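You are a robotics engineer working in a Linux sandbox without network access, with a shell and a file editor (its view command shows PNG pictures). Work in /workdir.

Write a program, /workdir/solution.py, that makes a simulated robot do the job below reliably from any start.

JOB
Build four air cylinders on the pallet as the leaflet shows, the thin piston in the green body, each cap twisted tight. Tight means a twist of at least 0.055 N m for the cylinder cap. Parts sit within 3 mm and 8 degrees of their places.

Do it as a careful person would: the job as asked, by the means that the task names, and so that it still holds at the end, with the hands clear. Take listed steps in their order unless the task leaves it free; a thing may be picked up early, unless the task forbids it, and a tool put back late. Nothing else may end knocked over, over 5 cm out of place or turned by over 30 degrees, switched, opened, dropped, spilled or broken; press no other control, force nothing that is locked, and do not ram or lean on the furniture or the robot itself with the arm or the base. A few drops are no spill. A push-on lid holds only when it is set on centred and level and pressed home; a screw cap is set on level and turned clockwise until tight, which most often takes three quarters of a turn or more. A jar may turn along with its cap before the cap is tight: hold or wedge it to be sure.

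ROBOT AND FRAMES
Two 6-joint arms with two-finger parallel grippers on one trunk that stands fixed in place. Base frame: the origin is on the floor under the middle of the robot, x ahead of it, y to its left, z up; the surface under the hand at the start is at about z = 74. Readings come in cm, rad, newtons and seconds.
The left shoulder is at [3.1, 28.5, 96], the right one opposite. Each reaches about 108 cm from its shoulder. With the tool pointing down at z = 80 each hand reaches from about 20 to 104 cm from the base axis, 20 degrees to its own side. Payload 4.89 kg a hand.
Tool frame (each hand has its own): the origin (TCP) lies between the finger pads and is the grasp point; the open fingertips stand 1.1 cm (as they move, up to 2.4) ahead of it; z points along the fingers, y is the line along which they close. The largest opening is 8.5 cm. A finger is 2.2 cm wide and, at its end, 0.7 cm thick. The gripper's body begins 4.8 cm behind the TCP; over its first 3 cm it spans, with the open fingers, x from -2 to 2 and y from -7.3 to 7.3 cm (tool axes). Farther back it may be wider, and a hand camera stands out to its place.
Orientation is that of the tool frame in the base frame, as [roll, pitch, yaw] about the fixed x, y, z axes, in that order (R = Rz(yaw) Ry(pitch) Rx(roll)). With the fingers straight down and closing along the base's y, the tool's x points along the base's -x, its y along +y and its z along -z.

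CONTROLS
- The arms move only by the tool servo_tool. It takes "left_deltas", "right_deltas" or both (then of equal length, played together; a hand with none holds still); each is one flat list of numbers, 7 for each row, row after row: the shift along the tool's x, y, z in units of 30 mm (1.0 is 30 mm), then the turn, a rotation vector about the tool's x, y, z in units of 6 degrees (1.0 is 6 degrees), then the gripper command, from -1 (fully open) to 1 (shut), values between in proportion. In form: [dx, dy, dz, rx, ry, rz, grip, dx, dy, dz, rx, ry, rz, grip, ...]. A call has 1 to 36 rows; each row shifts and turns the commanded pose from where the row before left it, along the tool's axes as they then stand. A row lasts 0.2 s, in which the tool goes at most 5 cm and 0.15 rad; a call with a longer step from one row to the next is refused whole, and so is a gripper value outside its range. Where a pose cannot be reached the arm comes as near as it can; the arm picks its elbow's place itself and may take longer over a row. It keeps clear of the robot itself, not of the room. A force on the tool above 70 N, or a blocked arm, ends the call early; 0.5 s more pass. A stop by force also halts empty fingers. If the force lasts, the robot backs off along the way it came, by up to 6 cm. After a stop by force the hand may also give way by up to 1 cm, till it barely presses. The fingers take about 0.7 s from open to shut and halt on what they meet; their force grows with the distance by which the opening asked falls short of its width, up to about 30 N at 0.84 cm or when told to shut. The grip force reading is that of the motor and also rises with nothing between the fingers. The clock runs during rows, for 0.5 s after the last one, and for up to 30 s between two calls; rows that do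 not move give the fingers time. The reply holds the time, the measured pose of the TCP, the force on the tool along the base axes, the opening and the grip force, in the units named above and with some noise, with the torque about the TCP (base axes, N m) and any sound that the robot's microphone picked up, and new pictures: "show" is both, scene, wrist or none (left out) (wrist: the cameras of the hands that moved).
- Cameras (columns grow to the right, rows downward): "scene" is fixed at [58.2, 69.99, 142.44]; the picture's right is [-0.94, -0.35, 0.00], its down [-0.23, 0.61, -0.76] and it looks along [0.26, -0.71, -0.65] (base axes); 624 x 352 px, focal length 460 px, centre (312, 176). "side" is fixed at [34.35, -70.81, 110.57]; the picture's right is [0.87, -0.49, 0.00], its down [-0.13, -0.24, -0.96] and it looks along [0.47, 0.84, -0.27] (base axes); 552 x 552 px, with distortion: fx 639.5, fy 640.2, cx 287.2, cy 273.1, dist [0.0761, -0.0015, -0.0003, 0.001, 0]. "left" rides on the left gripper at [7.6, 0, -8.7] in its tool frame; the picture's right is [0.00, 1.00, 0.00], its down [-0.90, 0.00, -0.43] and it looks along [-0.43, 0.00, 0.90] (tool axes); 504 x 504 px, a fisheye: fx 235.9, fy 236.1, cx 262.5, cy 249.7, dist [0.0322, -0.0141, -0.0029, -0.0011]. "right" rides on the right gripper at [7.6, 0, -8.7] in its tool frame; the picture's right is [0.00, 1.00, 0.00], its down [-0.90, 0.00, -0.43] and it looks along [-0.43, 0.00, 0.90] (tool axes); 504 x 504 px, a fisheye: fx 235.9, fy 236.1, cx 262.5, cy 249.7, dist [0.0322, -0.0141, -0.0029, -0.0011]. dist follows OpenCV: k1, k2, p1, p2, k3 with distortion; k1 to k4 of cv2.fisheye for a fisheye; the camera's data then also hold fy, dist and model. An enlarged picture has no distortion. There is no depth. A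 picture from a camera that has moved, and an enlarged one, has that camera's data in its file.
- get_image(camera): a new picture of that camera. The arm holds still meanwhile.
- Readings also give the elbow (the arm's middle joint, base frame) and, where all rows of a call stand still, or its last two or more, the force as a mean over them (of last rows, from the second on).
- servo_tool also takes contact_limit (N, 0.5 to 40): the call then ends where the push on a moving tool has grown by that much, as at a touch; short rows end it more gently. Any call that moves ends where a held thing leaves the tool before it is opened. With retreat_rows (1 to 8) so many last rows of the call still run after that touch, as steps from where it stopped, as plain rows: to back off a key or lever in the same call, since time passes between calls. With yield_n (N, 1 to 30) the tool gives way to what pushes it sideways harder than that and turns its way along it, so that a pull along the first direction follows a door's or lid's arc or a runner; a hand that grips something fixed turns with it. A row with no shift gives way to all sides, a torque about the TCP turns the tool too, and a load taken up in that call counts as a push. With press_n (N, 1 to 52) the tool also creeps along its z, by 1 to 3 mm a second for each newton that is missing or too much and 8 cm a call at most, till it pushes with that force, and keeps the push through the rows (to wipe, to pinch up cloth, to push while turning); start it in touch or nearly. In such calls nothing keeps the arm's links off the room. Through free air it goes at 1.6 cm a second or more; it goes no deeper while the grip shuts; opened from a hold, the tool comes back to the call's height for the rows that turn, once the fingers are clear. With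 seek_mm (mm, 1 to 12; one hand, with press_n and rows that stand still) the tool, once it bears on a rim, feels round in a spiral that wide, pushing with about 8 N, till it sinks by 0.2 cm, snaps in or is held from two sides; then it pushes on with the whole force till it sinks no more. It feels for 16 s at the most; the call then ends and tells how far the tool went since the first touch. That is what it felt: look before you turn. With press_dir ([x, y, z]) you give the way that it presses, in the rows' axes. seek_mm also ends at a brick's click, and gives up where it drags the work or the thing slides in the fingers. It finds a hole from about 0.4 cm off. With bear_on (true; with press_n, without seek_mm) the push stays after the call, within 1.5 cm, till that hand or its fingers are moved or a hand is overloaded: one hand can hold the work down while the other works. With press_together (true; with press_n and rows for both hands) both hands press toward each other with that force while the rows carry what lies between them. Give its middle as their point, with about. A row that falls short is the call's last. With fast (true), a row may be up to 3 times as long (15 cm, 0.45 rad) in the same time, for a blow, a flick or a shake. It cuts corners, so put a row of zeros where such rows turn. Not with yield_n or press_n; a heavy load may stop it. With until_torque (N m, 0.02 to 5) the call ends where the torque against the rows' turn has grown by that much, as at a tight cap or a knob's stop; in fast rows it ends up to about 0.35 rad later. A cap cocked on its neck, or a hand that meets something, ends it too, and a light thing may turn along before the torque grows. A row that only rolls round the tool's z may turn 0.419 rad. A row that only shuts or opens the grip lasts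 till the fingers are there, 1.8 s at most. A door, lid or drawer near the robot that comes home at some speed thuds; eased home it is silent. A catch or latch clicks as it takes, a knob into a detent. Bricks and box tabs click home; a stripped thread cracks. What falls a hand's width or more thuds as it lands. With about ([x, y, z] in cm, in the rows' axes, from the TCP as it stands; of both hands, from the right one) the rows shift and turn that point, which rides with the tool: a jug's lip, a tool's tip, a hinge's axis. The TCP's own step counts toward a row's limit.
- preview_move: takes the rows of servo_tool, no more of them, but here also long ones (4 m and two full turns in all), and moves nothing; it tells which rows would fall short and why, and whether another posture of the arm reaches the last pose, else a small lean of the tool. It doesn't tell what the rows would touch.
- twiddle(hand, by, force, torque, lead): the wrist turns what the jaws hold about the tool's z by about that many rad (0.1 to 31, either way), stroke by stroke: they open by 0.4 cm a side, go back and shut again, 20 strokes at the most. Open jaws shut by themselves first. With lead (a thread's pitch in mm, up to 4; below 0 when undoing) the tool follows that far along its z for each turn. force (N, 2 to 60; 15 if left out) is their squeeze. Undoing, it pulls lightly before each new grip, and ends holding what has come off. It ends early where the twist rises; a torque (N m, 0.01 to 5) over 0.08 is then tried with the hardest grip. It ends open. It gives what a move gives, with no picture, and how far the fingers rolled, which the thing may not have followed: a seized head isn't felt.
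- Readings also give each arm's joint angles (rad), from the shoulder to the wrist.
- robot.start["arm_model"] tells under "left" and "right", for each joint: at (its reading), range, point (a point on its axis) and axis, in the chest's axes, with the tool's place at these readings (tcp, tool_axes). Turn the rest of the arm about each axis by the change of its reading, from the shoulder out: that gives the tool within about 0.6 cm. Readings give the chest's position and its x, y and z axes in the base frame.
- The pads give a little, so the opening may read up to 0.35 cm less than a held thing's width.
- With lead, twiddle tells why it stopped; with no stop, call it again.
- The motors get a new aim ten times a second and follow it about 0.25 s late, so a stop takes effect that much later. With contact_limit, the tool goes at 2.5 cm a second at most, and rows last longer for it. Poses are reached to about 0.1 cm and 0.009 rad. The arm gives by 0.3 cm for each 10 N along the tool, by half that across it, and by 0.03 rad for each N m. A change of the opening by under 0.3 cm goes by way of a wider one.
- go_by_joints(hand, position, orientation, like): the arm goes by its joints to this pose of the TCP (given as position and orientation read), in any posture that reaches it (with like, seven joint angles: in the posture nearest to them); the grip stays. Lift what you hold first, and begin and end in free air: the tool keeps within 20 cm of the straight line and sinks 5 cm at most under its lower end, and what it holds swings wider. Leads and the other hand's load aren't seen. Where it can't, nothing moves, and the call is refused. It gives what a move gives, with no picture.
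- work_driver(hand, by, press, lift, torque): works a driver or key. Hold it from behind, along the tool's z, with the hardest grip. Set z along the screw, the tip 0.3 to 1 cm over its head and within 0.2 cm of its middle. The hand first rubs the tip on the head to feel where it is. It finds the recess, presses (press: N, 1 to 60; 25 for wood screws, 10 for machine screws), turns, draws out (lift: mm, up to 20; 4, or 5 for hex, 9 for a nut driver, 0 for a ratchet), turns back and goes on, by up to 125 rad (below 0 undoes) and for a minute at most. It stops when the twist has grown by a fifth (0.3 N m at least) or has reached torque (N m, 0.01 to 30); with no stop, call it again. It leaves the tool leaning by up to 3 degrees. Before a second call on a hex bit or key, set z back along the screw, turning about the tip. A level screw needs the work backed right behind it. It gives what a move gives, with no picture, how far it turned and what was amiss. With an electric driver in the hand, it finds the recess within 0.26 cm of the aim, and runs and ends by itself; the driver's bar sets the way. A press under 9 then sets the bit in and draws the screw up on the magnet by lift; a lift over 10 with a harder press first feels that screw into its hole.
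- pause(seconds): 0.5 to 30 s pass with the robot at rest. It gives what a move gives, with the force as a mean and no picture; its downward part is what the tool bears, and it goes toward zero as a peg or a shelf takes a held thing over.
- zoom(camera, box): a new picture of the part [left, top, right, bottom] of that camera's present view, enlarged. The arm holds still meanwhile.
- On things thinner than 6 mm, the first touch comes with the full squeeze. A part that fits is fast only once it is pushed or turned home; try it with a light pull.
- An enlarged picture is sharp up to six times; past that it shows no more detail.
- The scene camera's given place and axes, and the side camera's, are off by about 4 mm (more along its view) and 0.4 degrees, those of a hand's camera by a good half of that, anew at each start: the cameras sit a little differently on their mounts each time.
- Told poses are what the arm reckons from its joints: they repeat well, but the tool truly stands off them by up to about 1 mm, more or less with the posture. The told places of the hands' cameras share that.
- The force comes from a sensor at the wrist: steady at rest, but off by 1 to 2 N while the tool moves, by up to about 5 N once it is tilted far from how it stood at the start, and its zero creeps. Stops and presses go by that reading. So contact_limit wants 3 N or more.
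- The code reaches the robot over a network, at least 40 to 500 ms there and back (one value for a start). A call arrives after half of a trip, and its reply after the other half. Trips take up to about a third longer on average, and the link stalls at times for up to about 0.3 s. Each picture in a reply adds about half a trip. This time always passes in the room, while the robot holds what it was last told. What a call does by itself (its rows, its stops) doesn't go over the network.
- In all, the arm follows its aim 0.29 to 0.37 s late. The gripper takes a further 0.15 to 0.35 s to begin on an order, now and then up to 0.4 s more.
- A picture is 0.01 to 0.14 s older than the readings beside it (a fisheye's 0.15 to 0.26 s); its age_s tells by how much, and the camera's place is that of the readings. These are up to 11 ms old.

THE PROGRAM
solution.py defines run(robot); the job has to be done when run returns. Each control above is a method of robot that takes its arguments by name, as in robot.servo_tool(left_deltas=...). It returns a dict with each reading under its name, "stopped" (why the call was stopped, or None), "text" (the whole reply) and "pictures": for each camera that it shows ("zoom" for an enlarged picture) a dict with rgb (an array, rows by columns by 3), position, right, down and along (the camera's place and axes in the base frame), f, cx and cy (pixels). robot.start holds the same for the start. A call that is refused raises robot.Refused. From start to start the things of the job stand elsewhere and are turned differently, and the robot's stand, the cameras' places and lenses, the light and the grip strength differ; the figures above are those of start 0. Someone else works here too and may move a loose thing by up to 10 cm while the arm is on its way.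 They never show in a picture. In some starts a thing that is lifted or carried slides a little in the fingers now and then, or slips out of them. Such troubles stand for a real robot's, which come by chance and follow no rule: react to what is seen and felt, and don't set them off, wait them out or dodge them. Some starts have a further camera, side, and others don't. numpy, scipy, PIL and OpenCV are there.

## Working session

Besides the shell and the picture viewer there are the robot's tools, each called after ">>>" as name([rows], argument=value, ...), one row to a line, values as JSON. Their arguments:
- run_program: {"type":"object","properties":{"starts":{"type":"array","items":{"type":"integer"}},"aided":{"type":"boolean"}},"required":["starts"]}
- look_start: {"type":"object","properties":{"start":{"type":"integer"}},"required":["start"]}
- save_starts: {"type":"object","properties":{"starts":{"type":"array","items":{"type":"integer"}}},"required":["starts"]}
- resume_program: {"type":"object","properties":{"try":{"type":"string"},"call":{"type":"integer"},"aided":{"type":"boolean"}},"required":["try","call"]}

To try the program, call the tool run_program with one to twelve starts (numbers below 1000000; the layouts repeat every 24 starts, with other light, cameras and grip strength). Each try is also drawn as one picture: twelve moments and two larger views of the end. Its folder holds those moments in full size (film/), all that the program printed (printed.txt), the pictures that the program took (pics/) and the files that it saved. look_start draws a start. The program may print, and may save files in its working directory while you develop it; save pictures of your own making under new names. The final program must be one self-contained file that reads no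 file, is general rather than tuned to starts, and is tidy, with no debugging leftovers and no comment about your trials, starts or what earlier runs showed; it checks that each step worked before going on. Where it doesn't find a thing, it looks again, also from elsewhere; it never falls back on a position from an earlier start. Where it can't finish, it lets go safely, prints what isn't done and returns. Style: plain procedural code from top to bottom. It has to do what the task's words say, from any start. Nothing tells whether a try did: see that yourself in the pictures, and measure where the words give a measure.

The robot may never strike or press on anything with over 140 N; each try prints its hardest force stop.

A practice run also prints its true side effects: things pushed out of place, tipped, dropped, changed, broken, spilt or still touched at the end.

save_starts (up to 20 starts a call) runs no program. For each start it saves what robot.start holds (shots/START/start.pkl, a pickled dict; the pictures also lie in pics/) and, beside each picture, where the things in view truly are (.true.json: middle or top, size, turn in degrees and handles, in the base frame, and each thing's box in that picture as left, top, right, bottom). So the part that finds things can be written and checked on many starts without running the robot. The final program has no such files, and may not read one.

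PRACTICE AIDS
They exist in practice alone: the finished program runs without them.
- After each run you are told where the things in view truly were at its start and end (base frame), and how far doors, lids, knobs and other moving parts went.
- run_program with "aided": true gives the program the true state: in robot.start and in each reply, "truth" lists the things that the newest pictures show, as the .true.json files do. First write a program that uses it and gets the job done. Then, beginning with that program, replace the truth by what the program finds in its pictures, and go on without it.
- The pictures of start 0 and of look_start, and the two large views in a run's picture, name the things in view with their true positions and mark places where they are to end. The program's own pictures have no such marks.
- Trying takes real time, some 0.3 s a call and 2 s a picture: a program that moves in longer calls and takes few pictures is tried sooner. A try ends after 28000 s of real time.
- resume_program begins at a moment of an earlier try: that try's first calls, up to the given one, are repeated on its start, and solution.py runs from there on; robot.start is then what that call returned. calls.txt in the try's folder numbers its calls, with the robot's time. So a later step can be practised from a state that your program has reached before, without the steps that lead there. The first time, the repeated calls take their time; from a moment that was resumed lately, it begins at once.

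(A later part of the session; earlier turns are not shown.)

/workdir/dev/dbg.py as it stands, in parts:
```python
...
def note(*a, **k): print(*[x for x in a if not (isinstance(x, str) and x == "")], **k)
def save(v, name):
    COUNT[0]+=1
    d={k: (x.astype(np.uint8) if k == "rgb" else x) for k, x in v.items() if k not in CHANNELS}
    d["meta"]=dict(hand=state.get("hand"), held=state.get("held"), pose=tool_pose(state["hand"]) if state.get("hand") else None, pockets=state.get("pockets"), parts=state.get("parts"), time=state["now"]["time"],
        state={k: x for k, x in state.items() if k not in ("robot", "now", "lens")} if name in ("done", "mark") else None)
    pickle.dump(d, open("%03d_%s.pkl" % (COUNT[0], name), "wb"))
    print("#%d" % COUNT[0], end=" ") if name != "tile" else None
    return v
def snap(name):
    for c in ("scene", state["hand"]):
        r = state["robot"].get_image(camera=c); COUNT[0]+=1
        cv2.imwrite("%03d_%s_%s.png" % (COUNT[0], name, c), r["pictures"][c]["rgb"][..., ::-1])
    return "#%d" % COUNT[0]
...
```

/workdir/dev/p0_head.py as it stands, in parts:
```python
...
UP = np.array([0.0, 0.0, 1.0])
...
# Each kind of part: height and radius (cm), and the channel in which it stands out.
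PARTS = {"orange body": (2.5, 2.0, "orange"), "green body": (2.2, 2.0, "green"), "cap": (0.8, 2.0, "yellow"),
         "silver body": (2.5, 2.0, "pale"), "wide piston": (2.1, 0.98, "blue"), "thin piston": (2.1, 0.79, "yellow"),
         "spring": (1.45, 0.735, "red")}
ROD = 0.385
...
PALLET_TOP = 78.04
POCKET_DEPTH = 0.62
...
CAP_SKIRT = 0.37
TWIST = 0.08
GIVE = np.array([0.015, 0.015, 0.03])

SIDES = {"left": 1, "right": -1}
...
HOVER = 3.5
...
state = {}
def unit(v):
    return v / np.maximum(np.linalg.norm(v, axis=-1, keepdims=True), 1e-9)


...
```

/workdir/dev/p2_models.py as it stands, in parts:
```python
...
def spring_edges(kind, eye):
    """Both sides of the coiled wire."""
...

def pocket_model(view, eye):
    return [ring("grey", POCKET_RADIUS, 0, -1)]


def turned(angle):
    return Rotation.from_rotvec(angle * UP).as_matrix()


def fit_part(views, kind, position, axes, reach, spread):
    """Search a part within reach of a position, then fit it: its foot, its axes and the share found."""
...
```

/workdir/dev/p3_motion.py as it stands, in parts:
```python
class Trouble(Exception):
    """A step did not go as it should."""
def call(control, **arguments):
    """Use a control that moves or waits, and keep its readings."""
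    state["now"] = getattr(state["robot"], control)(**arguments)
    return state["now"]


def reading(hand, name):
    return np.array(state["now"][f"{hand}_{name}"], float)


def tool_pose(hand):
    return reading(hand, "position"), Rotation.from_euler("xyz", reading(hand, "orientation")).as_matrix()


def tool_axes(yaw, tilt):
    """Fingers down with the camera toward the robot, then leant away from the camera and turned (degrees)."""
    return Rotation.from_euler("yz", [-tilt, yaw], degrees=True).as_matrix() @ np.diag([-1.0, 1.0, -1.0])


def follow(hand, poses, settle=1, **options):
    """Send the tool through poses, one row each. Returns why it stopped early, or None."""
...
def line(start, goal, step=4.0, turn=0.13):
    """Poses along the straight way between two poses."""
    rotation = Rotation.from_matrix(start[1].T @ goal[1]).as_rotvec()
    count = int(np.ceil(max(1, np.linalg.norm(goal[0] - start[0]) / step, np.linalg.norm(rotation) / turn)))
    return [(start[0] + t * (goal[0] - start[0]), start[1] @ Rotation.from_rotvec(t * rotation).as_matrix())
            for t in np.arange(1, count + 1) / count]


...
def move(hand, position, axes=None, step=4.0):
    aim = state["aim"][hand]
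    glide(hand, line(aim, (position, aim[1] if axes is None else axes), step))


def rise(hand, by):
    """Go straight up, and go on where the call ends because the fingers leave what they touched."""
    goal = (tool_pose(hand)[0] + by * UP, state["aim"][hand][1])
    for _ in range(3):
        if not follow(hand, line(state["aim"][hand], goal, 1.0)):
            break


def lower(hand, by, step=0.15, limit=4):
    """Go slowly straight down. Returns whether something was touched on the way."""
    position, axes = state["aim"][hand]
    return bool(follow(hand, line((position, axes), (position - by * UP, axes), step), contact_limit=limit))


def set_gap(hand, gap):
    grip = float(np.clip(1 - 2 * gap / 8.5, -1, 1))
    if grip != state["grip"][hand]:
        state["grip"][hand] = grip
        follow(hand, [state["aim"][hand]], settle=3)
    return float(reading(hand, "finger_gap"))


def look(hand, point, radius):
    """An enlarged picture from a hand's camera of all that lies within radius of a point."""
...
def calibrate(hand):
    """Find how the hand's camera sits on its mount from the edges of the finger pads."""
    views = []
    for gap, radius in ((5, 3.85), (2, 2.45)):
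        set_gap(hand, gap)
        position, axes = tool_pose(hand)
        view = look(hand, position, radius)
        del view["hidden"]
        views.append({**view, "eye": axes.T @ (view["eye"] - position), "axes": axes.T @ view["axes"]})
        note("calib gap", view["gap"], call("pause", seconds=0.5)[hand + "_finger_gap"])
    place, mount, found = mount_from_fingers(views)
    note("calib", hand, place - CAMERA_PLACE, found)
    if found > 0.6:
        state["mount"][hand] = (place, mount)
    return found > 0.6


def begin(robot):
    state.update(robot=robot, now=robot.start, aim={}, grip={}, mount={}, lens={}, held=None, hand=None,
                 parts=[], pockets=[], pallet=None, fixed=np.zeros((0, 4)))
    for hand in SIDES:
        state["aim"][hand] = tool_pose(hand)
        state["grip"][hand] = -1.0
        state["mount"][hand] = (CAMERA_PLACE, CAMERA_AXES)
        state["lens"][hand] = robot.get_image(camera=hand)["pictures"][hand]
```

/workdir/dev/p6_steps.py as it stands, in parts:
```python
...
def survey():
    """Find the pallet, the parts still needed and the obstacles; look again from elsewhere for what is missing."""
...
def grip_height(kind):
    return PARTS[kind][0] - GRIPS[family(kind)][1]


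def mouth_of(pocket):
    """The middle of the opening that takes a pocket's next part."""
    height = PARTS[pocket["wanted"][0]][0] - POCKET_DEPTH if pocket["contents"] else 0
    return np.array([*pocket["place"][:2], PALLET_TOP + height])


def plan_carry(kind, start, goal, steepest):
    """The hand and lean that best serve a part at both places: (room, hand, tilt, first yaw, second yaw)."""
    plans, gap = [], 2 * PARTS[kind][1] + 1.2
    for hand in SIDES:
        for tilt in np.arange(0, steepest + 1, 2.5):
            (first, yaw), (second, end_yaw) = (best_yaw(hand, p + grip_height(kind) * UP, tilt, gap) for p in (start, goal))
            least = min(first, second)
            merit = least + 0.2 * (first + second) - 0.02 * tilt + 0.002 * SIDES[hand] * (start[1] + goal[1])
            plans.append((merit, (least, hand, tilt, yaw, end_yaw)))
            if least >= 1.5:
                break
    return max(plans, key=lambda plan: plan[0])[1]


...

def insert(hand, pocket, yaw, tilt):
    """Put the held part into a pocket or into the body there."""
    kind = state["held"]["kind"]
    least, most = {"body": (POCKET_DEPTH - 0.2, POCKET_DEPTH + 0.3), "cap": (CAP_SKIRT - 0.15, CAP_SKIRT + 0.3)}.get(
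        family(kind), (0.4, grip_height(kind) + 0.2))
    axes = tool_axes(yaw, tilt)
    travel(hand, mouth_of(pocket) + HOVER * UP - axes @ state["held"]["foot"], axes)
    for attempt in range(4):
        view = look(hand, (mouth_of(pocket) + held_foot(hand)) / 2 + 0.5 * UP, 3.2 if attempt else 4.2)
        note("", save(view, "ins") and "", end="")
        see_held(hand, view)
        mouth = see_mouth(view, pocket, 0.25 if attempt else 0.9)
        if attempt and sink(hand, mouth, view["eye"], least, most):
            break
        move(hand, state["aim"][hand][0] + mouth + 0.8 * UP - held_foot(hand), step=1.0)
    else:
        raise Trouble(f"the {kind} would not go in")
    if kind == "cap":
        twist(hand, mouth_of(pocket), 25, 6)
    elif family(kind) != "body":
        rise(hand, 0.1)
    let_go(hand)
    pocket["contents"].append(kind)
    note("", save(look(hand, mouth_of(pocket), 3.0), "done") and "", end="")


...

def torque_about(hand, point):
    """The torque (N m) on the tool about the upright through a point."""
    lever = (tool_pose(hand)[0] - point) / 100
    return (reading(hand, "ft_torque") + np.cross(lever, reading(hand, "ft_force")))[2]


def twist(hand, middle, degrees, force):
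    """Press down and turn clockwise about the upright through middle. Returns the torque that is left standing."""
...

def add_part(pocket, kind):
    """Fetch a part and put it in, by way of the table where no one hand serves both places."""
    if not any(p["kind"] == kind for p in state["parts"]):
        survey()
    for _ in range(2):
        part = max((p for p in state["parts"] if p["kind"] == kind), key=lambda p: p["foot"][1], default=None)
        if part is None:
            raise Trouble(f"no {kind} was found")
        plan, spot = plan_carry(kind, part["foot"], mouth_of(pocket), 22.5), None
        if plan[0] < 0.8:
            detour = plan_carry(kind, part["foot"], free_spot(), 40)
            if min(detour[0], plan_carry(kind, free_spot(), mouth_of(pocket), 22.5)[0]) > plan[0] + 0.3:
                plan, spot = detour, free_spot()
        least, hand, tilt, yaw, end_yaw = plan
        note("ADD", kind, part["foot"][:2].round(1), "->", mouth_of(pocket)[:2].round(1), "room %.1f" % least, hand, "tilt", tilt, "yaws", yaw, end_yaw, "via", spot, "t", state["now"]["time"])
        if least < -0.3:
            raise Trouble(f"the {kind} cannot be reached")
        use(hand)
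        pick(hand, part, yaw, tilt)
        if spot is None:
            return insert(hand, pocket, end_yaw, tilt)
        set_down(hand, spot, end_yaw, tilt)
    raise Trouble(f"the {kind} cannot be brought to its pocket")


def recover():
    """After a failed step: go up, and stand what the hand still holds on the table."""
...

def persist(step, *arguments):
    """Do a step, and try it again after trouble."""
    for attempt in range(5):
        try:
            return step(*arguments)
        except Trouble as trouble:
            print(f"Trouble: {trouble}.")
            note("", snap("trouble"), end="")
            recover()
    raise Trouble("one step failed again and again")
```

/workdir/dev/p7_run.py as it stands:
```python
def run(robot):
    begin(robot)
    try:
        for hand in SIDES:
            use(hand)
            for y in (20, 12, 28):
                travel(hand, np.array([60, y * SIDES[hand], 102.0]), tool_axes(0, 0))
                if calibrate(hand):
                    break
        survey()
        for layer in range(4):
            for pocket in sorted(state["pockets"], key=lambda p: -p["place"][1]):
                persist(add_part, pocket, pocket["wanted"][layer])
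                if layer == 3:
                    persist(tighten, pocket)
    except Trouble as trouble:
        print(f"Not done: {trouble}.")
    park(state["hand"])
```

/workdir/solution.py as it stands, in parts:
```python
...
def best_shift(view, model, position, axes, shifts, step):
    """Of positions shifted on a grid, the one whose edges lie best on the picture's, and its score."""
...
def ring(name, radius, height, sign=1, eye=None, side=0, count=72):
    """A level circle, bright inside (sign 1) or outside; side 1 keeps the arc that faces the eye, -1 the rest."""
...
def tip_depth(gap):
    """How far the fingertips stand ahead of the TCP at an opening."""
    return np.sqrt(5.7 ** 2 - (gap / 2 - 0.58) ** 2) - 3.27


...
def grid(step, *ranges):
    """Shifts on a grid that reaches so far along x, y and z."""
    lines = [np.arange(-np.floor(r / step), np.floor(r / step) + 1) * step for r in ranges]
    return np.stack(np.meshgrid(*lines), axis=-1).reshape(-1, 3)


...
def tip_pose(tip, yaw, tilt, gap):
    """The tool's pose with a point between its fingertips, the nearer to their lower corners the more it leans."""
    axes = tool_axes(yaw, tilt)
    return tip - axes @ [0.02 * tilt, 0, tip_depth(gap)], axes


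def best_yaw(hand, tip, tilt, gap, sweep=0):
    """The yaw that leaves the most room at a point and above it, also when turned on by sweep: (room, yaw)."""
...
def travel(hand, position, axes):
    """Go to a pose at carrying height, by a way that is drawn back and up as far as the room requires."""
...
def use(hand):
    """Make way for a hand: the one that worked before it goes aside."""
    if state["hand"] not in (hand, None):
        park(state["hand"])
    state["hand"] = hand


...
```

```bash
cd /workdir/dev; python3 - <<'E'
import re
def sub(f,a,b,n=1):
    s=open(f).read(); assert a in s,(f,a); open(f,'w').write(s.replace(a,b,n))
def between(f,start,end,new):
    s=open(f).read(); i=s.index(start); j=s.index(end,i) if end else len(s); open(f,'w').write(s[:i]+new+s[j:])
sub('p0_head.py','"green body": (2.2, 2.0','"green body": (2.26, 2.0')
sub('p0_head.py','TWIST = 0.08\n','BORE_FLOOR = 0.27\nPISTON_HEAD = 0.42\nTWIST = 0.075\n')
sub('p2_models.py','def pocket_model','''def top_model(kind):
    """What shows of a piston or a spring that stands in a body."""
    if kind == "spring":
        return lambda view, eye: [(name, *(a[arrays[0][:, 2] > 1.05] for a in arrays))
                                  for name, *arrays in spring_edges(kind, eye)]
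    return lambda view, eye: [ring(PARTS[kind][2], ROD - 0.02, 2.07, count=36)]


def pocket_model''')
sub('p3_motion.py','''    for _ in range(3):
        if not follow(hand, line(state["aim"][hand], goal, 1.0)):
            break
''','''    for _ in range(3):
        stopped = follow(hand, line(state["aim"][hand], goal, 1.0))
        if not stopped and np.linalg.norm(tool_pose(hand)[0] - goal[0]) < 0.3:
            break
        state["aim"][hand] = tool_pose(hand)
''')
sub('p3_motion.py','''        note("calib gap", view["gap"], call("pause", seconds=0.5)[hand + "_finger_gap"])\n''','')
sub('p6_steps.py','''            (first, yaw), (second, end_yaw) = (best_yaw(hand, p + grip_height(kind) * UP, tilt, gap) for p in (start, goal))
''','''            first, yaw = best_yaw(hand, start + grip_height(kind) * UP, tilt, gap)
            second, end_yaw = best_yaw(hand, goal + grip_height(kind) * UP, tilt, gap, -25 * (kind == "cap"))
''')
sub('p6_steps.py','''        twist(hand, mouth_of(pocket), 25, 6)
''','''        bear(hand, mouth_of(pocket), 6)
        bear(hand, mouth_of(pocket), 6, 25)
''')
sub('p6_steps.py','''    pocket["contents"].append(kind)
    note("", save(look(hand, mouth_of(pocket), 3.0), "done") and "", end="")
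''','''    if not is_seated(hand, pocket, len(pocket["contents"])):
        raise Trouble(f"the {kind} is not seen in its place")
    pocket["contents"].append(kind)
''')
sub('p6_steps.py','def insert(hand','''def is_seated(hand, pocket, layer):
    """Look whether the part of a layer sits in its place in a pocket."""
    kind, height = pocket["wanted"][layer], PARTS[pocket["wanted"][0]][0]
    foot = pocket["place"] + ([0, BORE_FLOOR, BORE_FLOOR + PISTON_HEAD, height - CAP_SKIRT][layer] - POCKET_DEPTH) * UP
    view = look(hand, pocket["place"] + (height - POCKET_DEPTH) * UP, 3.2)
    note("", save(view, "done") and "", end="")
    if layer in (1, 2):
        spins = np.arange(16) * np.pi / 8 if kind == "spring" else [0]
        score = max(best_shift(view, top_model(kind), foot, turned(a), grid(0.04, 0.3, 0.3, 0), 0.04)[1] for a in spins)
        note("  seated %.2f" % score)
        return score > 0.38
    place, axes, share = fit_part([view], kind, foot, np.eye(3), 0.5, (1, 1, 0.5, 0.05, 0.05))
    note("  seated", place - foot, np.degrees(axes[:2, 2]).round(1), "%.2f" % share)
    if share < 0.45 or axes[2, 2] < np.cos(0.05) or not -0.15 < place[2] - foot[2] < 0.22:
        return False
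    pocket["place"] = np.array([*place[:2], PALLET_TOP])
    return True


def insert(hand''')
between('p6_steps.py','def torque_about','def add_part','''def load_on(hand, point):
    """The force on the tool (N), and last the torque on it about the upright through a point (N m)."""
    force, lever = reading(hand, "ft_force"), (tool_pose(hand)[0] - point) / 100
    return np.append(force, (reading(hand, "ft_torque") + np.cross(lever, force))[2])


def bear(hand, middle, force, degrees=0, ease=0):
    """Press straight down, shifted by ease, and turn clockwise about the upright through middle."""
    aim, axes = state["aim"][hand]
    turns = [turned(-a) for a in np.linspace(0, np.radians(degrees), max(int(degrees / 2.5), 4) + 1)[1:]]
    poses = [(middle + turn @ (aim + ease - middle), turn @ axes) for turn in turns]
    stopped = follow(hand, poses, settle=0, press_n=force, press_dir=unit(GIVE * -axes[2]).tolist())
    note("  bear", force, degrees, tool_pose(hand)[0].round(2), load_on(hand, middle), stopped or "")


def over_pocket(pocket, gap, sweep=0):
    """Bring the better placed hand over a pocket, with room to turn by sweep. Returns that hand."""
    top = pocket["place"] + (PARTS[pocket["wanted"][0]][0] - POCKET_DEPTH + PARTS["cap"][0] - CAP_SKIRT) * UP
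    plans = [(*best_yaw(hand, top, tilt, gap, sweep), hand, tilt) for hand in SIDES for tilt in range(0, 26, 5)]
    least, yaw, hand, tilt = max(plans, key=lambda p: p[0] - 0.03 * p[3] + 0.05 * (p[2] == state["hand"]))
    note("over", least, yaw, hand, tilt)
    use(hand)
    set_gap(hand, gap)
    travel(hand, *tip_pose(top + HOVER * UP, yaw, tilt, gap))
    return hand


def tighten(pocket):
    """Turn a cap home with the fingertips on its top: their push keeps the body from turning along."""
    hand = over_pocket(pocket, 2.3, -60)
    if not is_seated(hand, pocket, 3):
        raise Trouble("the cap is not seen in its place")
    top, axes = mouth_of(pocket) + (PARTS["cap"][0] - CAP_SKIRT) * UP, state["aim"][hand][1]
    move(hand, top + 0.7 * UP - axes @ [1.1 * (axes[2, 0] < -0.05), 0, tip_depth(2.3)], step=1.5)
    zero = np.mean([load_on(hand, top) for _ in range(3) if call("pause", seconds=0.5)], axis=0)
    start = tool_pose(hand)[0]
    if not lower(hand, 1.2):
        raise Trouble("the fingertips found no cap")
    note("  zero", zero, "touch", tool_pose(hand)[0] - start + 0.7 * UP)
    twists = []
    for force, degrees in ((18, 0), (33, 0), (46, 0), (46, 25)) + ((46, 8.75),) * 4:
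        bear(hand, top, force, degrees, GIVE[0] * (load_on(hand, top) - zero)[:3] * [1, 1, 0])
        twists.append((load_on(hand, top) - zero)[3])
    rise(hand, HOVER)
    note("  twists", np.array(twists))
    if np.mean(twists[-3:]) < TWIST:
        raise Trouble("the cap did not come tight")
    if not is_seated(hand, pocket, 3):
        raise Trouble("the cap is not seen in its place")
    pocket["tight"] = True


''')
between('p6_steps.py','def add_part','    for _ in range(2):','''def add_part(pocket, layer):
    """Fetch a part and put it in, by way of the table where no one hand serves both places."""
    kind = pocket["wanted"][layer]
    if not any(p["kind"] == kind for p in state["parts"]) and is_seated(over_pocket(pocket, 8.5), pocket, layer):
        return pocket["contents"].append(kind)
''')
between('p6_steps.py','def persist',None,'''def persist(step, *arguments):
    """Do a step; after trouble look at the whole table anew and try it again. Returns whether it was done."""
    for attempt in range(4):
        try:
            if state["troubled"]:
                recover()
                survey()
                state["troubled"] = False
            step(*arguments)
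            return True
        except (Trouble, state["robot"].Refused) as trouble:
            print(f"Trouble: {trouble}.")
            note("", snap("trouble"), "t", state["now"]["time"])
            state["troubled"] = True
    return False


''')
sub('p3_motion.py','hand=None,','hand=None, troubled=False,')
open('p7_run.py','w').write('''def prepare():
    for hand in SIDES:
        use(hand)
        for y in (20, 12, 28):
            travel(hand, np.array([60, y * SIDES[hand], 102.0]), tool_axes(0, 0))
            if calibrate(hand):
                break
    survey()


def run(robot):
    begin(robot)
    persist(prepare)
    for layer in range(4):
        for pocket in sorted(state["pockets"], key=lambda p: -p["place"][1]):
            if len(pocket["contents"]) == layer and persist(add_part, pocket, layer) and layer == 3:
                persist(tighten, pocket)
    note("", survey() or "")
    persist(park, state["hand"])
    for pocket in state["pockets"]:
        print(pocket["contents"], pocket.get("tight"))


''')
E
sed -i 's/for c in ("scene", state\["hand"\]):/for c in ("scene",):/' dbg.py
cat >> dbg.py <<'E'
import atexit
_run = run
def run(robot):
    try: _run(robot)
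    finally: print("\n" * 1 + "." * 1500)
E
sed -i '/^import atexit/,$d' dbg.py; ./mk2.sh; python3 -c "import ast;ast.parse(open('/workdir/solution.py').read())"
```

```text
(no output)
```

>>> run_program(starts=[48,49,51])

```text
start 48: the program ran to its end; ended at 977 s after 466 calls; force stops 0; side effects: none; picture: runs/023_start48/film.png
truly, at the start (base frame, cm): assembly pallet middle [86.1, 4.3, 76.0], turned -3.0 degrees; wide-bore cylinder body middle [79.8, 21.0, 75.2], turned -180.0 degrees; wide piston middle [76.0, -0.9, 75.0], turned 28.0 degrees; coil spring middle [75.0, -6.7, 74.7], turned -164.0 degrees; narrow-bore cylinder body middle [70.8, 21.3, 75.1], turned -1.0 degrees; thin piston middle [99.0, 27.4, 75.0], turned 6.0 degrees; coil spring middle [90.8, 18.0, 74.7], turned -93.0 degrees; wide-bore cylinder body middle [69.5, 8.5, 75.2], turned 21.0 degrees; wide piston middle [72.8, 31.3, 75.0], turned 113.0 degrees; coil spring middle [75.3, 13.1, 74.7], turned 69.0 degrees; wide-bore cylinder body middle [88.8, 27.5, 75.2], turned -82.0 degrees; wide piston middle [68.6, 26.4, 75.0], turned -11.0 degrees; coil spring middle [71.4, -6.0, 74.7], turned 150.0 degrees; cylinder cap middle [83.8, -10.0, 74.4], turned 140.0 degrees; cylinder cap middle [77.1, -21.1, 74.4], turned -144.0 degrees; cylinder cap middle [69.0, -12.8, 74.4], turned 57.0 degrees
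truly, at the end (base frame, cm): assembly pallet middle [86.2, 4.2, 76.0], turned -4.0 degrees; wide-bore cylinder body middle [82.5, -1.4, 78.7], turned 132.0 degrees; wide piston middle [89.1, -1.8, 78.8], turned -12.0 degrees; coil spring middle [89.1, -1.8, 78.9], turned 145.0 degrees; narrow-bore cylinder body middle [83.2, 10.2, 78.6], turned -43.0 degrees; thin piston middle [83.3, 10.2, 78.8], turned -9.0 degrees; coil spring middle [83.3, 10.2, 78.9], turned -134.0 degrees; wide-bore cylinder body middle [89.1, -1.8, 78.7], turned -28.0 degrees; wide piston middle [89.7, 9.8, 78.8], turned 24.0 degrees; coil spring middle [89.7, 9.7, 78.9], turned 23.0 degrees; wide-bore cylinder body middle [89.7, 9.8, 78.7], turned -131.0 degrees; wide piston middle [82.5, -1.4, 78.8], turned -48.0 degrees; coil spring middle [82.5, -1.4, 78.9], turned 96.0 degrees; cylinder cap middle [83.2, 10.2, 79.7], turned 38.0 degrees; cylinder cap middle [82.5, -1.4, 80.0], turned 126.0 degrees; cylinder cap middle [89.7, 9.8, 80.0], turned -18.0 degrees
[82.44 -1.28 82.7 ] [-3.5  -1.7  32.8   0.02]
  bear 46 0 [82.42 -1.26 82.68] [-4.3   -1.8   46.     0.031]
  bear 46 25 [82.44 -1.23 82.64] [-4.5   -1.3   46.8    0.182]
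  bear 46 8.75 [82.41 -1.28 82.63] [-2.    0.3  46.9   0.14]
  bear 46 8.75 [82.39 -1.26 82.63] [-0.6  -0.4  46.6   0.13]
  bear 46 8.75 [82.37 -1.27 82.63] [-0.4  -0.3  47.    0.13]
  bear 46 8.75 [82.38 -1.24 82.63] [ 0.2   -0.9   44.7    0.121]
  twists [-0.007 -0.007  0.004  0.155  0.113  0.104  0.103  0.094]
#89   seated [-0.039 -0.067 -0.037] [ 0.2 -0.1] 0.74
ADD cap [ 90.1 -24.3] -> [89.  -1.6] room 1.5 right tilt 7.5 yaws 10 20 via None t 829.0
#90   see cap [ 90.178 -24.333] 0.85
#91   see cap [ 90.148 -24.362] 0.86
  gap 3.92 41.8 err [ 0.034  0.008 -0.009]
#92   held [0.009 0.006 0.002] [-0.1  0.2] 0.76 gap 3.92  mouth [ 0.035 -0.002  0.   ] 0.97
#93   held [ 0.014 -0.002 -0.018] [-0.1  0.4] 0.70 gap 3.92  mouth [-0.014 -0.033  0.002] 0.96
  miss [ 0.032  0.041 -0.04 ]  miss [ 0.002 -0.009 -0.04 ]
  sunk [-0.028 -0.009 -0.37 ] [-0.4  0.   1.5]
  bear 6 0 [88.91 -1.73 82.21] [-0.9    0.1    5.8    0.019]
  bear 6 25 [88.94 -1.63 82.2 ] [-1.1   -1.1    5.2    0.042]
#94   seated [-0.009  0.063 -0.012] [ 0.2 -0.1] 0.81
over 1.5 40 right 10
#95   seated [-0.007  0.009 -0.005] [0.1 0. ] 0.81
  zero [-0.567  0.7    0.533  0.009] touch [0.02 0.   0.11]
  bear 18 0 [89.58 -1.18 82.83] [-5.1   -3.3   16.8    0.034]
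  bear 33 0 [89.63 -1.19 82.81] [-8.    -4.8   32.     0.035]
  bear 46 0 [89.62 -1.2  82.79] [-8.3   -3.4   44.7    0.034]
  bear 46 25 [89.73 -1.46 82.78] [-5.2    0.1   45.3    0.138]
  bear 46 8.75 [89.76 -1.56 82.78] [-4.9   -1.    45.3    0.145]
  bear 46 8.75 [89.74 -1.67 82.75] [-1.4    1.    46.9    0.086]
  bear 46 8.75 [89.72 -1.78 82.77] [-1.9    0.2   45.3    0.098]
  bear 46 8.75 [89.69 -1.93 82.77] [-2.4  -0.3  46.3   0.13]
  twists [0.025 0.026 0.025 0.129 0.136 0.077 0.089 0.121]
#96   seated [ 0.02  -0.122  0.001] [ 0.2 -0.1] 0.80
overview (38, 14, -10, -32) 0
pallet [86.086  5.792 78.04 ] 0.3673469387755102 [np.float32(0.22107586), np.float32(0.030941073)]
  travel left [ 84.3   2.  106. ] ways [-0.9 -1.  -1.  -1.1]
overview (-42, -21, 2, 26, 46) 0
pallet [ 99.078 -11.117  78.04 ] 0.48639455782312924 [np.float32(0.044564836), np.float32(0.4180876)]

['orange body', 'wide piston', 'spring', 'cap'] True
['silver body', 'wide piston', 'spring', 'cap'] True
['green body', 'thin piston', 'spring', 'cap'] True
['orange body', 'wide piston', 'spring', 'cap'] True

start 49: the program ran to its end; ended at 980 s after 508 calls; force stops 0; side effects: none; picture: runs/023_start49/film.png
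truly, at the start (base frame, cm): assembly pallet middle [85.7, 10.6, 76.0], turned -3.0 degrees; wide-bore cylinder body middle [75.2, 32.5, 75.2], turned -64.0 degrees; wide piston middle [85.9, 31.2, 75.0], turned -42.0 degrees; coil spring middle [67.6, 13.2, 74.7], turned 140.0 degrees; narrow-bore cylinder body middle [93.5, 33.9, 75.1], turned 77.0 degrees; thin piston middle [63.6, 14.1, 75.0], turned -126.0 degrees; coil spring middle [91.7, -10.4, 74.7], turned 96.0 degrees; wide-bore cylinder body middle [81.6, 24.6, 75.2], turned 54.0 degrees; wide piston middle [65.1, 3.0, 75.0], turned 25.0 degrees; coil spring middle [68.5, 25.6, 74.7], turned 67.0 degrees; wide-bore cylinder body middle [67.1, 35.1, 75.2], turned -53.0 degrees; wide piston middle [73.3, 5.9, 75.0], turned 46.0 degrees; coil spring middle [83.5, -11.1, 74.7], turned 8.0 degrees; cylinder cap middle [73.6, 25.6, 74.4], turned 82.0 degrees; cylinder cap middle [70.2, -7.0, 74.4], turned -175.0 degrees; cylinder cap middle [88.2, -17.9, 74.4], turned -131.0 degrees
truly, at the end (base frame, cm): assembly pallet middle [85.8, 10.5, 76.0], turned -4.0 degrees; wide-bore cylinder body middle [82.2, 4.9, 78.7], turned -65.0 degrees; wide piston middle [89.4, 16.0, 78.8], turned -83.0 degrees; coil spring middle [89.4, 16.0, 78.9], turned 97.0 degrees; narrow-bore cylinder body middle [82.8, 16.5, 78.6], turned 43.0 degrees; thin piston middle [82.8, 16.5, 78.8], turned -174.0 degrees; coil spring middle [82.2, 4.9, 78.9], turned 99.0 degrees; wide-bore cylinder body middle [88.7, 4.6, 78.7], turned 35.0 degrees; wide piston middle [88.7, 4.7, 78.8], turned -9.0 degrees; coil spring middle [82.8, 16.5, 78.9], turned 17.0 degrees; wide-bore cylinder body middle [89.5, 16.0, 78.7], turned -81.0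 degrees; wide piston middle [82.2, 4.9, 78.8], turned 30.0 degrees; coil spring middle [88.6, 4.6, 78.9], turned -40.0 degrees; cylinder cap middle [82.8, 16.5, 79.7], turned 7.0 degrees; cylinder cap middle [89.5, 16.0, 80.0], turned 111.0 degrees; cylinder cap middle [88.2, -17.9, 74.4], turned -131.0 degrees
 73.5 -17.8] -> [82.1  4.9] room 1.5 right tilt 0.0 yaws -45 10 via None t 771.5
#104   see cap [ 73.508 -17.717] 0.51
Trouble: the cap is not where it was.
#105 t 787.0
overview (38, 14, -10, -32) 0
pallet [85.79  10.434 78.04 ] 0.6598639455782312 [np.float32(0.30309978), np.float32(0.016178628)]
parts cap(88,-18) cap(73,-18)
ADD cap [ 73.5 -17.8] -> [82.1  4.9] room 1.5 right tilt 0.0 yaws -45 10 via None t 816.8
#114   see cap [ 73.5   -17.694] 0.58
#115   see cap [ 73.513 -17.698] 0.54
Trouble: the cap is not where it was.
#116 t 831.5
overview (38, 14, -10, -32) 0
pallet [85.764 10.445 78.04 ] 0.6598639455782312 [np.float32(0.301411), np.float32(0.015321504)]
parts cap(88,-18) cap(74,-18)
ADD cap [ 73.5 -17.8] -> [88.7  4.5] room 1.5 left tilt 5.0 yaws -40 10 via None t 861.7
#125   see cap [ 73.619 -17.772] 0.77
#126   see cap [ 73.627 -17.768] 0.76
  gap 3.94 27.2 err [0.017 0.006 0.079]
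#127   held [0.003 0.002 0.007] [-0.3 -0.2] 0.79 gap 3.94  mouth [ 0.02   0.118 -0.005] 0.88
#128   held [ 0.005 -0.003 -0.011] [-0.3 -0. ] 0.78 gap 3.94  mouth [0.005 0.016 0.   ] 0.85
  miss [0.022 0.056 0.037]  miss [ 0.062 -0.024 -0.023]  miss [ 0.022 -0.014  0.027]
  sunk [ 0.012 -0.024 -0.343] [-0.3 -0.1  0.8]
  bear 6 0 [88.64  4.55 82.31] [-1.2    0.2    6.6    0.029]
  bear 6 25 [88.72  4.55 82.28] [-0.6   0.3   6.6   0.02]
#129   seated [ 0.068 -0.034  0.024] [0.2 0.1] 0.79
over 1.5 25 left 5
#130   seated [-0.022  0.001  0.055] [0.1 0.1] 0.77
  zero [ 0.433  0.6   -0.2    0.006] touch [0.01 0.01 0.03]
  bear 18 0 [89.53  4.97 82.82] [-3.     1.7   18.1    0.015]
  bear 33 0 [89.61  4.94 82.79] [-3.1    0.4   31.3    0.015]
  bear 46 0 [89.6   4.95 82.74] [-4.4    1.3   45.3    0.018]
  bear 46 25 [89.68  4.63 82.7 ] [-2.3    1.4   45.1    0.124]
  bear 46 8.75 [89.69  4.51 82.67] [-3.5    1.9   46.8    0.146]
  bear 46 8.75 [89.68  4.33 82.72] [-1.8    1.    44.6    0.125]
  bear 46 8.75 [89.59  4.16 82.7 ] [-0.3    0.6   46.7    0.124]
  bear 46 8.75 [89.52  4.08 82.68] [-0.2    0.6   46.8    0.114]
  twists [0.009 0.009 0.012 0.118 0.14  0.119 0.118 0.108]
#131   seated [-0.057  0.079  0.028] [0.1 0. ] 0.75
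overview (38, 14, -10, -32) 0
pallet [85.808 10.433 78.04 ] 0.6530612244897959 [np.float32(0.29868275), np.float32(0.015501686)]
parts cap(88,-18)

['orange body', 'wide piston', 'spring', 'cap'] True
['silver body', 'wide piston', 'spring', 'cap'] True
['green body', 'thin piston', 'spring', 'cap'] True
['orange body', 'wide piston', 'spring'] None

start 51: the program ran to its end; ended at 1141 s after 516 calls; force stops 0; side effects: none; picture: runs/023_start51/film.png
truly, at the start (base frame, cm): assembly pallet middle [84.3, 6.5, 76.0], turned -1.0 degrees; wide-bore cylinder body middle [71.6, 31.1, 75.2], turned 124.0 degrees; wide piston middle [65.0, -3.7, 75.0], turned -58.0 degrees; coil spring middle [64.8, 15.2, 74.7], turned 28.0 degrees; narrow-bore cylinder body middle [67.2, 4.5, 75.1], turned -99.0 degrees; thin piston middle [73.7, 37.9, 75.0], turned -68.0 degrees; coil spring middle [72.2, 13.4, 74.7], turned 131.0 degrees; wide-bore cylinder body middle [78.4, 22.4, 75.2], turned 85.0 degrees; wide piston middle [73.6, 5.7, 75.0], turned -121.0 degrees; coil spring middle [71.0, 25.7, 74.7], turned 83.0 degrees; wide-bore cylinder body middle [95.6, 31.3, 75.2], turned 115.0 degrees; wide piston middle [67.9, 10.9, 75.0], turned -97.0 degrees; coil spring middle [70.6, -2.5, 74.7], turned 38.0 degrees; cylinder cap middle [88.9, -20.5, 74.4], turned 2.0 degrees; cylinder cap middle [86.7, -14.1, 74.4], turned 18.0 degrees; cylinder cap middle [76.7, -19.3, 74.4], turned -4.0 degrees
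truly, at the end (base frame, cm): assembly pallet middle [84.4, 6.5, 76.0], turned -1.0 degrees; wide-bore cylinder body middle [81.1, 0.8, 78.7], turned 80.0 degrees; wide piston middle [87.5, 0.7, 78.8], turned -122.0 degrees; coil spring middle [87.7, 12.1, 78.9], turned -17.0 degrees; narrow-bore cylinder body middle [81.2, 12.3, 78.6], turned -99.0 degrees; thin piston middle [81.2, 12.3, 78.8], turned -136.0 degrees; coil spring middle [81.1, 0.8, 78.9], turned 78.0 degrees; wide-bore cylinder body middle [87.5, 0.7, 78.7], turned 36.0 degrees; wide piston middle [81.1, 0.8, 78.8], turned -162.0 degrees; coil spring middle [81.3, 12.3, 78.9], turned 81.0 degrees; wide-bore cylinder body middle [87.7, 12.1, 78.7], turned 127.0 degrees; wide piston middle [87.7, 12.1, 78.8], turned -156.0 degrees; coil spring middle [87.5, 0.7, 78.9], turned -14.0 degrees; cylinder cap middle [88.9, -20.5, 74.4], turned 2.0 degrees; cylinder cap middle [81.1, 0.8, 80.0], turned -47.0 degrees; cylinder cap middle [87.5, 0.7, 80.0], turned 2.0 degrees
right 0
#131   seated [ 0.018 -0.066  0.084] [0.2 0.2] 0.72
  zero [-0.267  0.033  0.2    0.027] touch [0.01 0.   0.13]
  bear 18 0 [80.92  0.72 82.72] [-2.8   -1.2   17.2    0.011]
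  bear 33 0 [80.97  0.7  82.63] [-3.6  -2.1  32.    0.02]
  bear 46 0 [80.96  0.72 82.6 ] [-4.7   -2.6   45.1    0.021]
  bear 46 25 [80.94  0.69 82.59] [-3.6  -1.2  45.    0.17]
  bear 46 8.75 [80.92  0.73 82.59] [-4.1   -0.3   46.3    0.152]
  bear 46 8.75 [80.91  0.69 82.6 ] [-1.1  -0.8  45.9   0.15]
  bear 46 8.75 [80.89  0.69 82.6 ] [-0.8  -0.9  45.9   0.15]
  bear 46 8.75 [80.89  0.68 82.6 ] [-0.9  -0.5  46.1   0.14]
  twists [-0.016 -0.007 -0.006  0.143  0.126  0.123  0.124  0.113]
#132   seated [0.042 0.155 0.027] [ 0.4 -0.1] 0.76
ADD cap [ 76.6 -19.4] -> [87.4  0.6] room 1.5 right tilt 7.5 yaws -80 10 via None t 1016.2
#133   see cap [ 76.693 -19.322] 0.81
#134   see cap [ 76.688 -19.339] 0.76
  gap 3.96 27.4 err [-0.023  0.016 -0.063]
#135   held [-0.025 -0.008  0.009] [-0.4  0. ] 0.77 gap 3.96  mouth [0.134 0.063 0.004] 0.91
#136   held [ 0.005  0.003 -0.002] [-0.5  0.2] 0.78 gap 3.96  mouth [0.022 0.033 0.002] 0.94
  miss [-0.015  0.023 -0.031]
  sunk [-0.025  0.023 -0.301] [0.2 0.  1.7]
  bear 6 0 [87.41  0.66 82.2 ] [-0.4   -0.9    5.6    0.041]
  bear 6 25 [87.4   0.67 82.17] [-1.1   -1.     5.7    0.042]
#137   seated [ 0.001 -0.025  0.049] [0.2 0. ] 0.80
over 1.454658580395133 5 left 5
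#138   seated [ 0.015 -0.01   0.088] [0.1 0.2] 0.79
  zero [-0.167 -0.167 -0.533 -0.001] touch [-0.03  0.    0.07]
  bear 18 0 [88.44  0.68 82.82] [-1.7    1.4   16.9    0.003]
  bear 33 0 [88.46  0.69 82.79] [-4.8    0.1   31.6   -0.016]
  bear 46 0 [88.48  0.66 82.79] [-6.5    0.6   46.    -0.002]
  bear 46 25 [88.38  0.31 82.78] [-4.7    1.9   46.     0.131]
  bear 46 8.75 [88.3   0.2  82.77] [-3.     2.1   46.5    0.123]
  bear 46 8.75 [88.24  0.12 82.77] [-2.4    2.4   45.4    0.094]
  bear 46 8.75 [88.18  0.09 82.76] [-0.1    0.    45.5    0.089]
  bear 46 8.75 [88.1  -0.03 82.79] [-1.1    1.5   44.2    0.091]
  twists [ 0.005 -0.015 -0.001  0.132  0.124  0.095  0.091  0.092]
#139   seated [-0.099  0.115  0.08 ] [ 0.1 -0.1] 0.75
overview (38, 14, -10, -32) 0
pallet [84.304  6.417 78.04 ] 0.7108843537414966 [np.float32(0.2591777), np.float32(0.013695169)]
parts cap(89,-21)

['orange body', 'wide piston', 'spring', 'cap'] True
['silver body', 'wide piston', 'spring', 'cap'] True
['green body', 'thin piston', 'spring'] None
['orange body', 'wide piston', 'spring', 'cap'] True
```

```bash
cd /workdir; cat > ev.sh <<'E'
#!/bin/bash
# events of runs
for d in $(ls -d /workdir/runs/$1*); do echo "== $d"; sed -e 's/; the commanded pose now.*//' $d/printed.txt | grep -E "Trouble|glide failed|^pallet|travel|pushed|  touch|^\[.*None|twists" | cut -c1-${2:-150}; grep -E "sunk" $d/printed.txt | awk '{gsub(/[\[\]]/," "); printf "%s ", $4}'; echo; done
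E
chmod +x ev.sh; ./ev.sh 023
```

```text
== /workdir/runs/023_start48
pallet [85.942  4.289 78.04 ] 0.9829931972789115 [np.float32(0.2728585), np.float32(0.021689849)]
  twists [0.026 0.034 0.023 0.136 0.126 0.156 0.136 0.116]
  twists [ 0.001  0.    -0.002  0.144  0.158  0.118  0.139  0.179]
  twists [-0.007 -0.007  0.004  0.155  0.113  0.104  0.103  0.094]
  twists [0.025 0.026 0.025 0.129 0.136 0.077 0.089 0.121]
pallet [86.086  5.792 78.04 ] 0.3673469387755102 [np.float32(0.22107586), np.float32(0.030941073)]
  travel left [ 84.3   2.  106. ] ways [-0.9 -1.  -1.  -1.1]
pallet [ 99.078 -11.117  78.04 ] 0.48639455782312924 [np.float32(0.044564836), np.float32(0.4180876)]
-0.677 -0.696 -0.677 -0.655 -1.447 -1.522 -1.55 -1.519 -0.992 -0.957 -0.988 -0.982 -0.093 -0.01 0.351 -0.269 -0.371 -0.379 -0.37 
== /workdir/runs/023_start49
pallet [85.677 10.556 78.04 ] 0.9693877551020408 [np.float32(0.30517077), np.float32(0.0076635336)]
  twists [ 0.022  0.012 -0.007  0.173  0.143  0.154  0.104  0.094]
  twists [-0.03   0.    -0.02   0.121  0.122  0.111  0.181  0.08 ]
Trouble: the cap is not where it was.
pallet [85.762 10.46  78.04 ] 0.6496598639455783 [np.float32(0.30210733), np.float32(0.014793031)]
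Trouble: the cap is not where it was.
pallet [85.77  10.437 78.04 ] 0.6598639455782312 [np.float32(0.3036156), np.float32(0.016372738)]
Trouble: the cap is not where it was.
pallet [85.79  10.434 78.04 ] 0.6598639455782312 [np.float32(0.30309978), np.float32(0.016178628)]
Trouble: the cap is not where it was.
pallet [85.764 10.445 78.04 ] 0.6598639455782312 [np.float32(0.301411), np.float32(0.015321504)]
  twists [0.009 0.009 0.012 0.118 0.14  0.119 0.118 0.108]
pallet [85.808 10.433 78.04 ] 0.6530612244897959 [np.float32(0.29868275), np.float32(0.015501686)]
['orange body', 'wide piston', 'spring'] None
-0.665 -0.66 -0.678 0.012 0.01 0. -0.65 -1.508 -1.645 -1.593 -1.526 -0.989 -0.913 -1.116 -0.911 -0.084 0.4 -0.23 -0.336 -0.343 
== /workdir/runs/023_start51
pallet [84.219  6.444 78.04 ] 0.9795918367346939 [np.float32(0.2558165), np.float32(0.0049915086)]
Trouble: the cap is not where it was.
pallet [84.19   6.417 78.04 ] 0.7551020408163265 [np.float32(0.25476786), np.float32(0.011956833)]
Trouble: the pocket is not where it was.
pallet [84.159  6.42  78.04 ] 0.7517006802721088 [np.float32(0.2610138), np.float32(0.015040762)]
Trouble: the pocket is not where it was.
pallet [84.191  6.414 78.04 ] 0.7482993197278912 [np.float32(0.25942123), np.float32(0.01341436)]
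Trouble: the pocket is not where it was.
pallet [84.178  6.404 78.04 ] 0.7585034013605442 [np.float32(0.2610387), np.float32(0.011249503)]
  twists [-0.004 -0.016 -0.007  0.094  0.105  0.085  0.095  0.126]
  twists [-0.016 -0.007 -0.006  0.143  0.126  0.123  0.124  0.113]
  twists [ 0.005 -0.015 -0.001  0.132  0.124  0.095  0.091  0.092]
pallet [84.304  6.417 78.04 ] 0.7108843537414966 [np.float32(0.2591777), np.float32(0.013695169)]
['green body', 'thin piston', 'spring'] None
-0.598 -0.632 -0.622 -0.581 -1.505 -1.598 -1.564 -1.478 -1.013 -0.915 -0.956 -0.871 -0.276 -0.302 -0.301 
```

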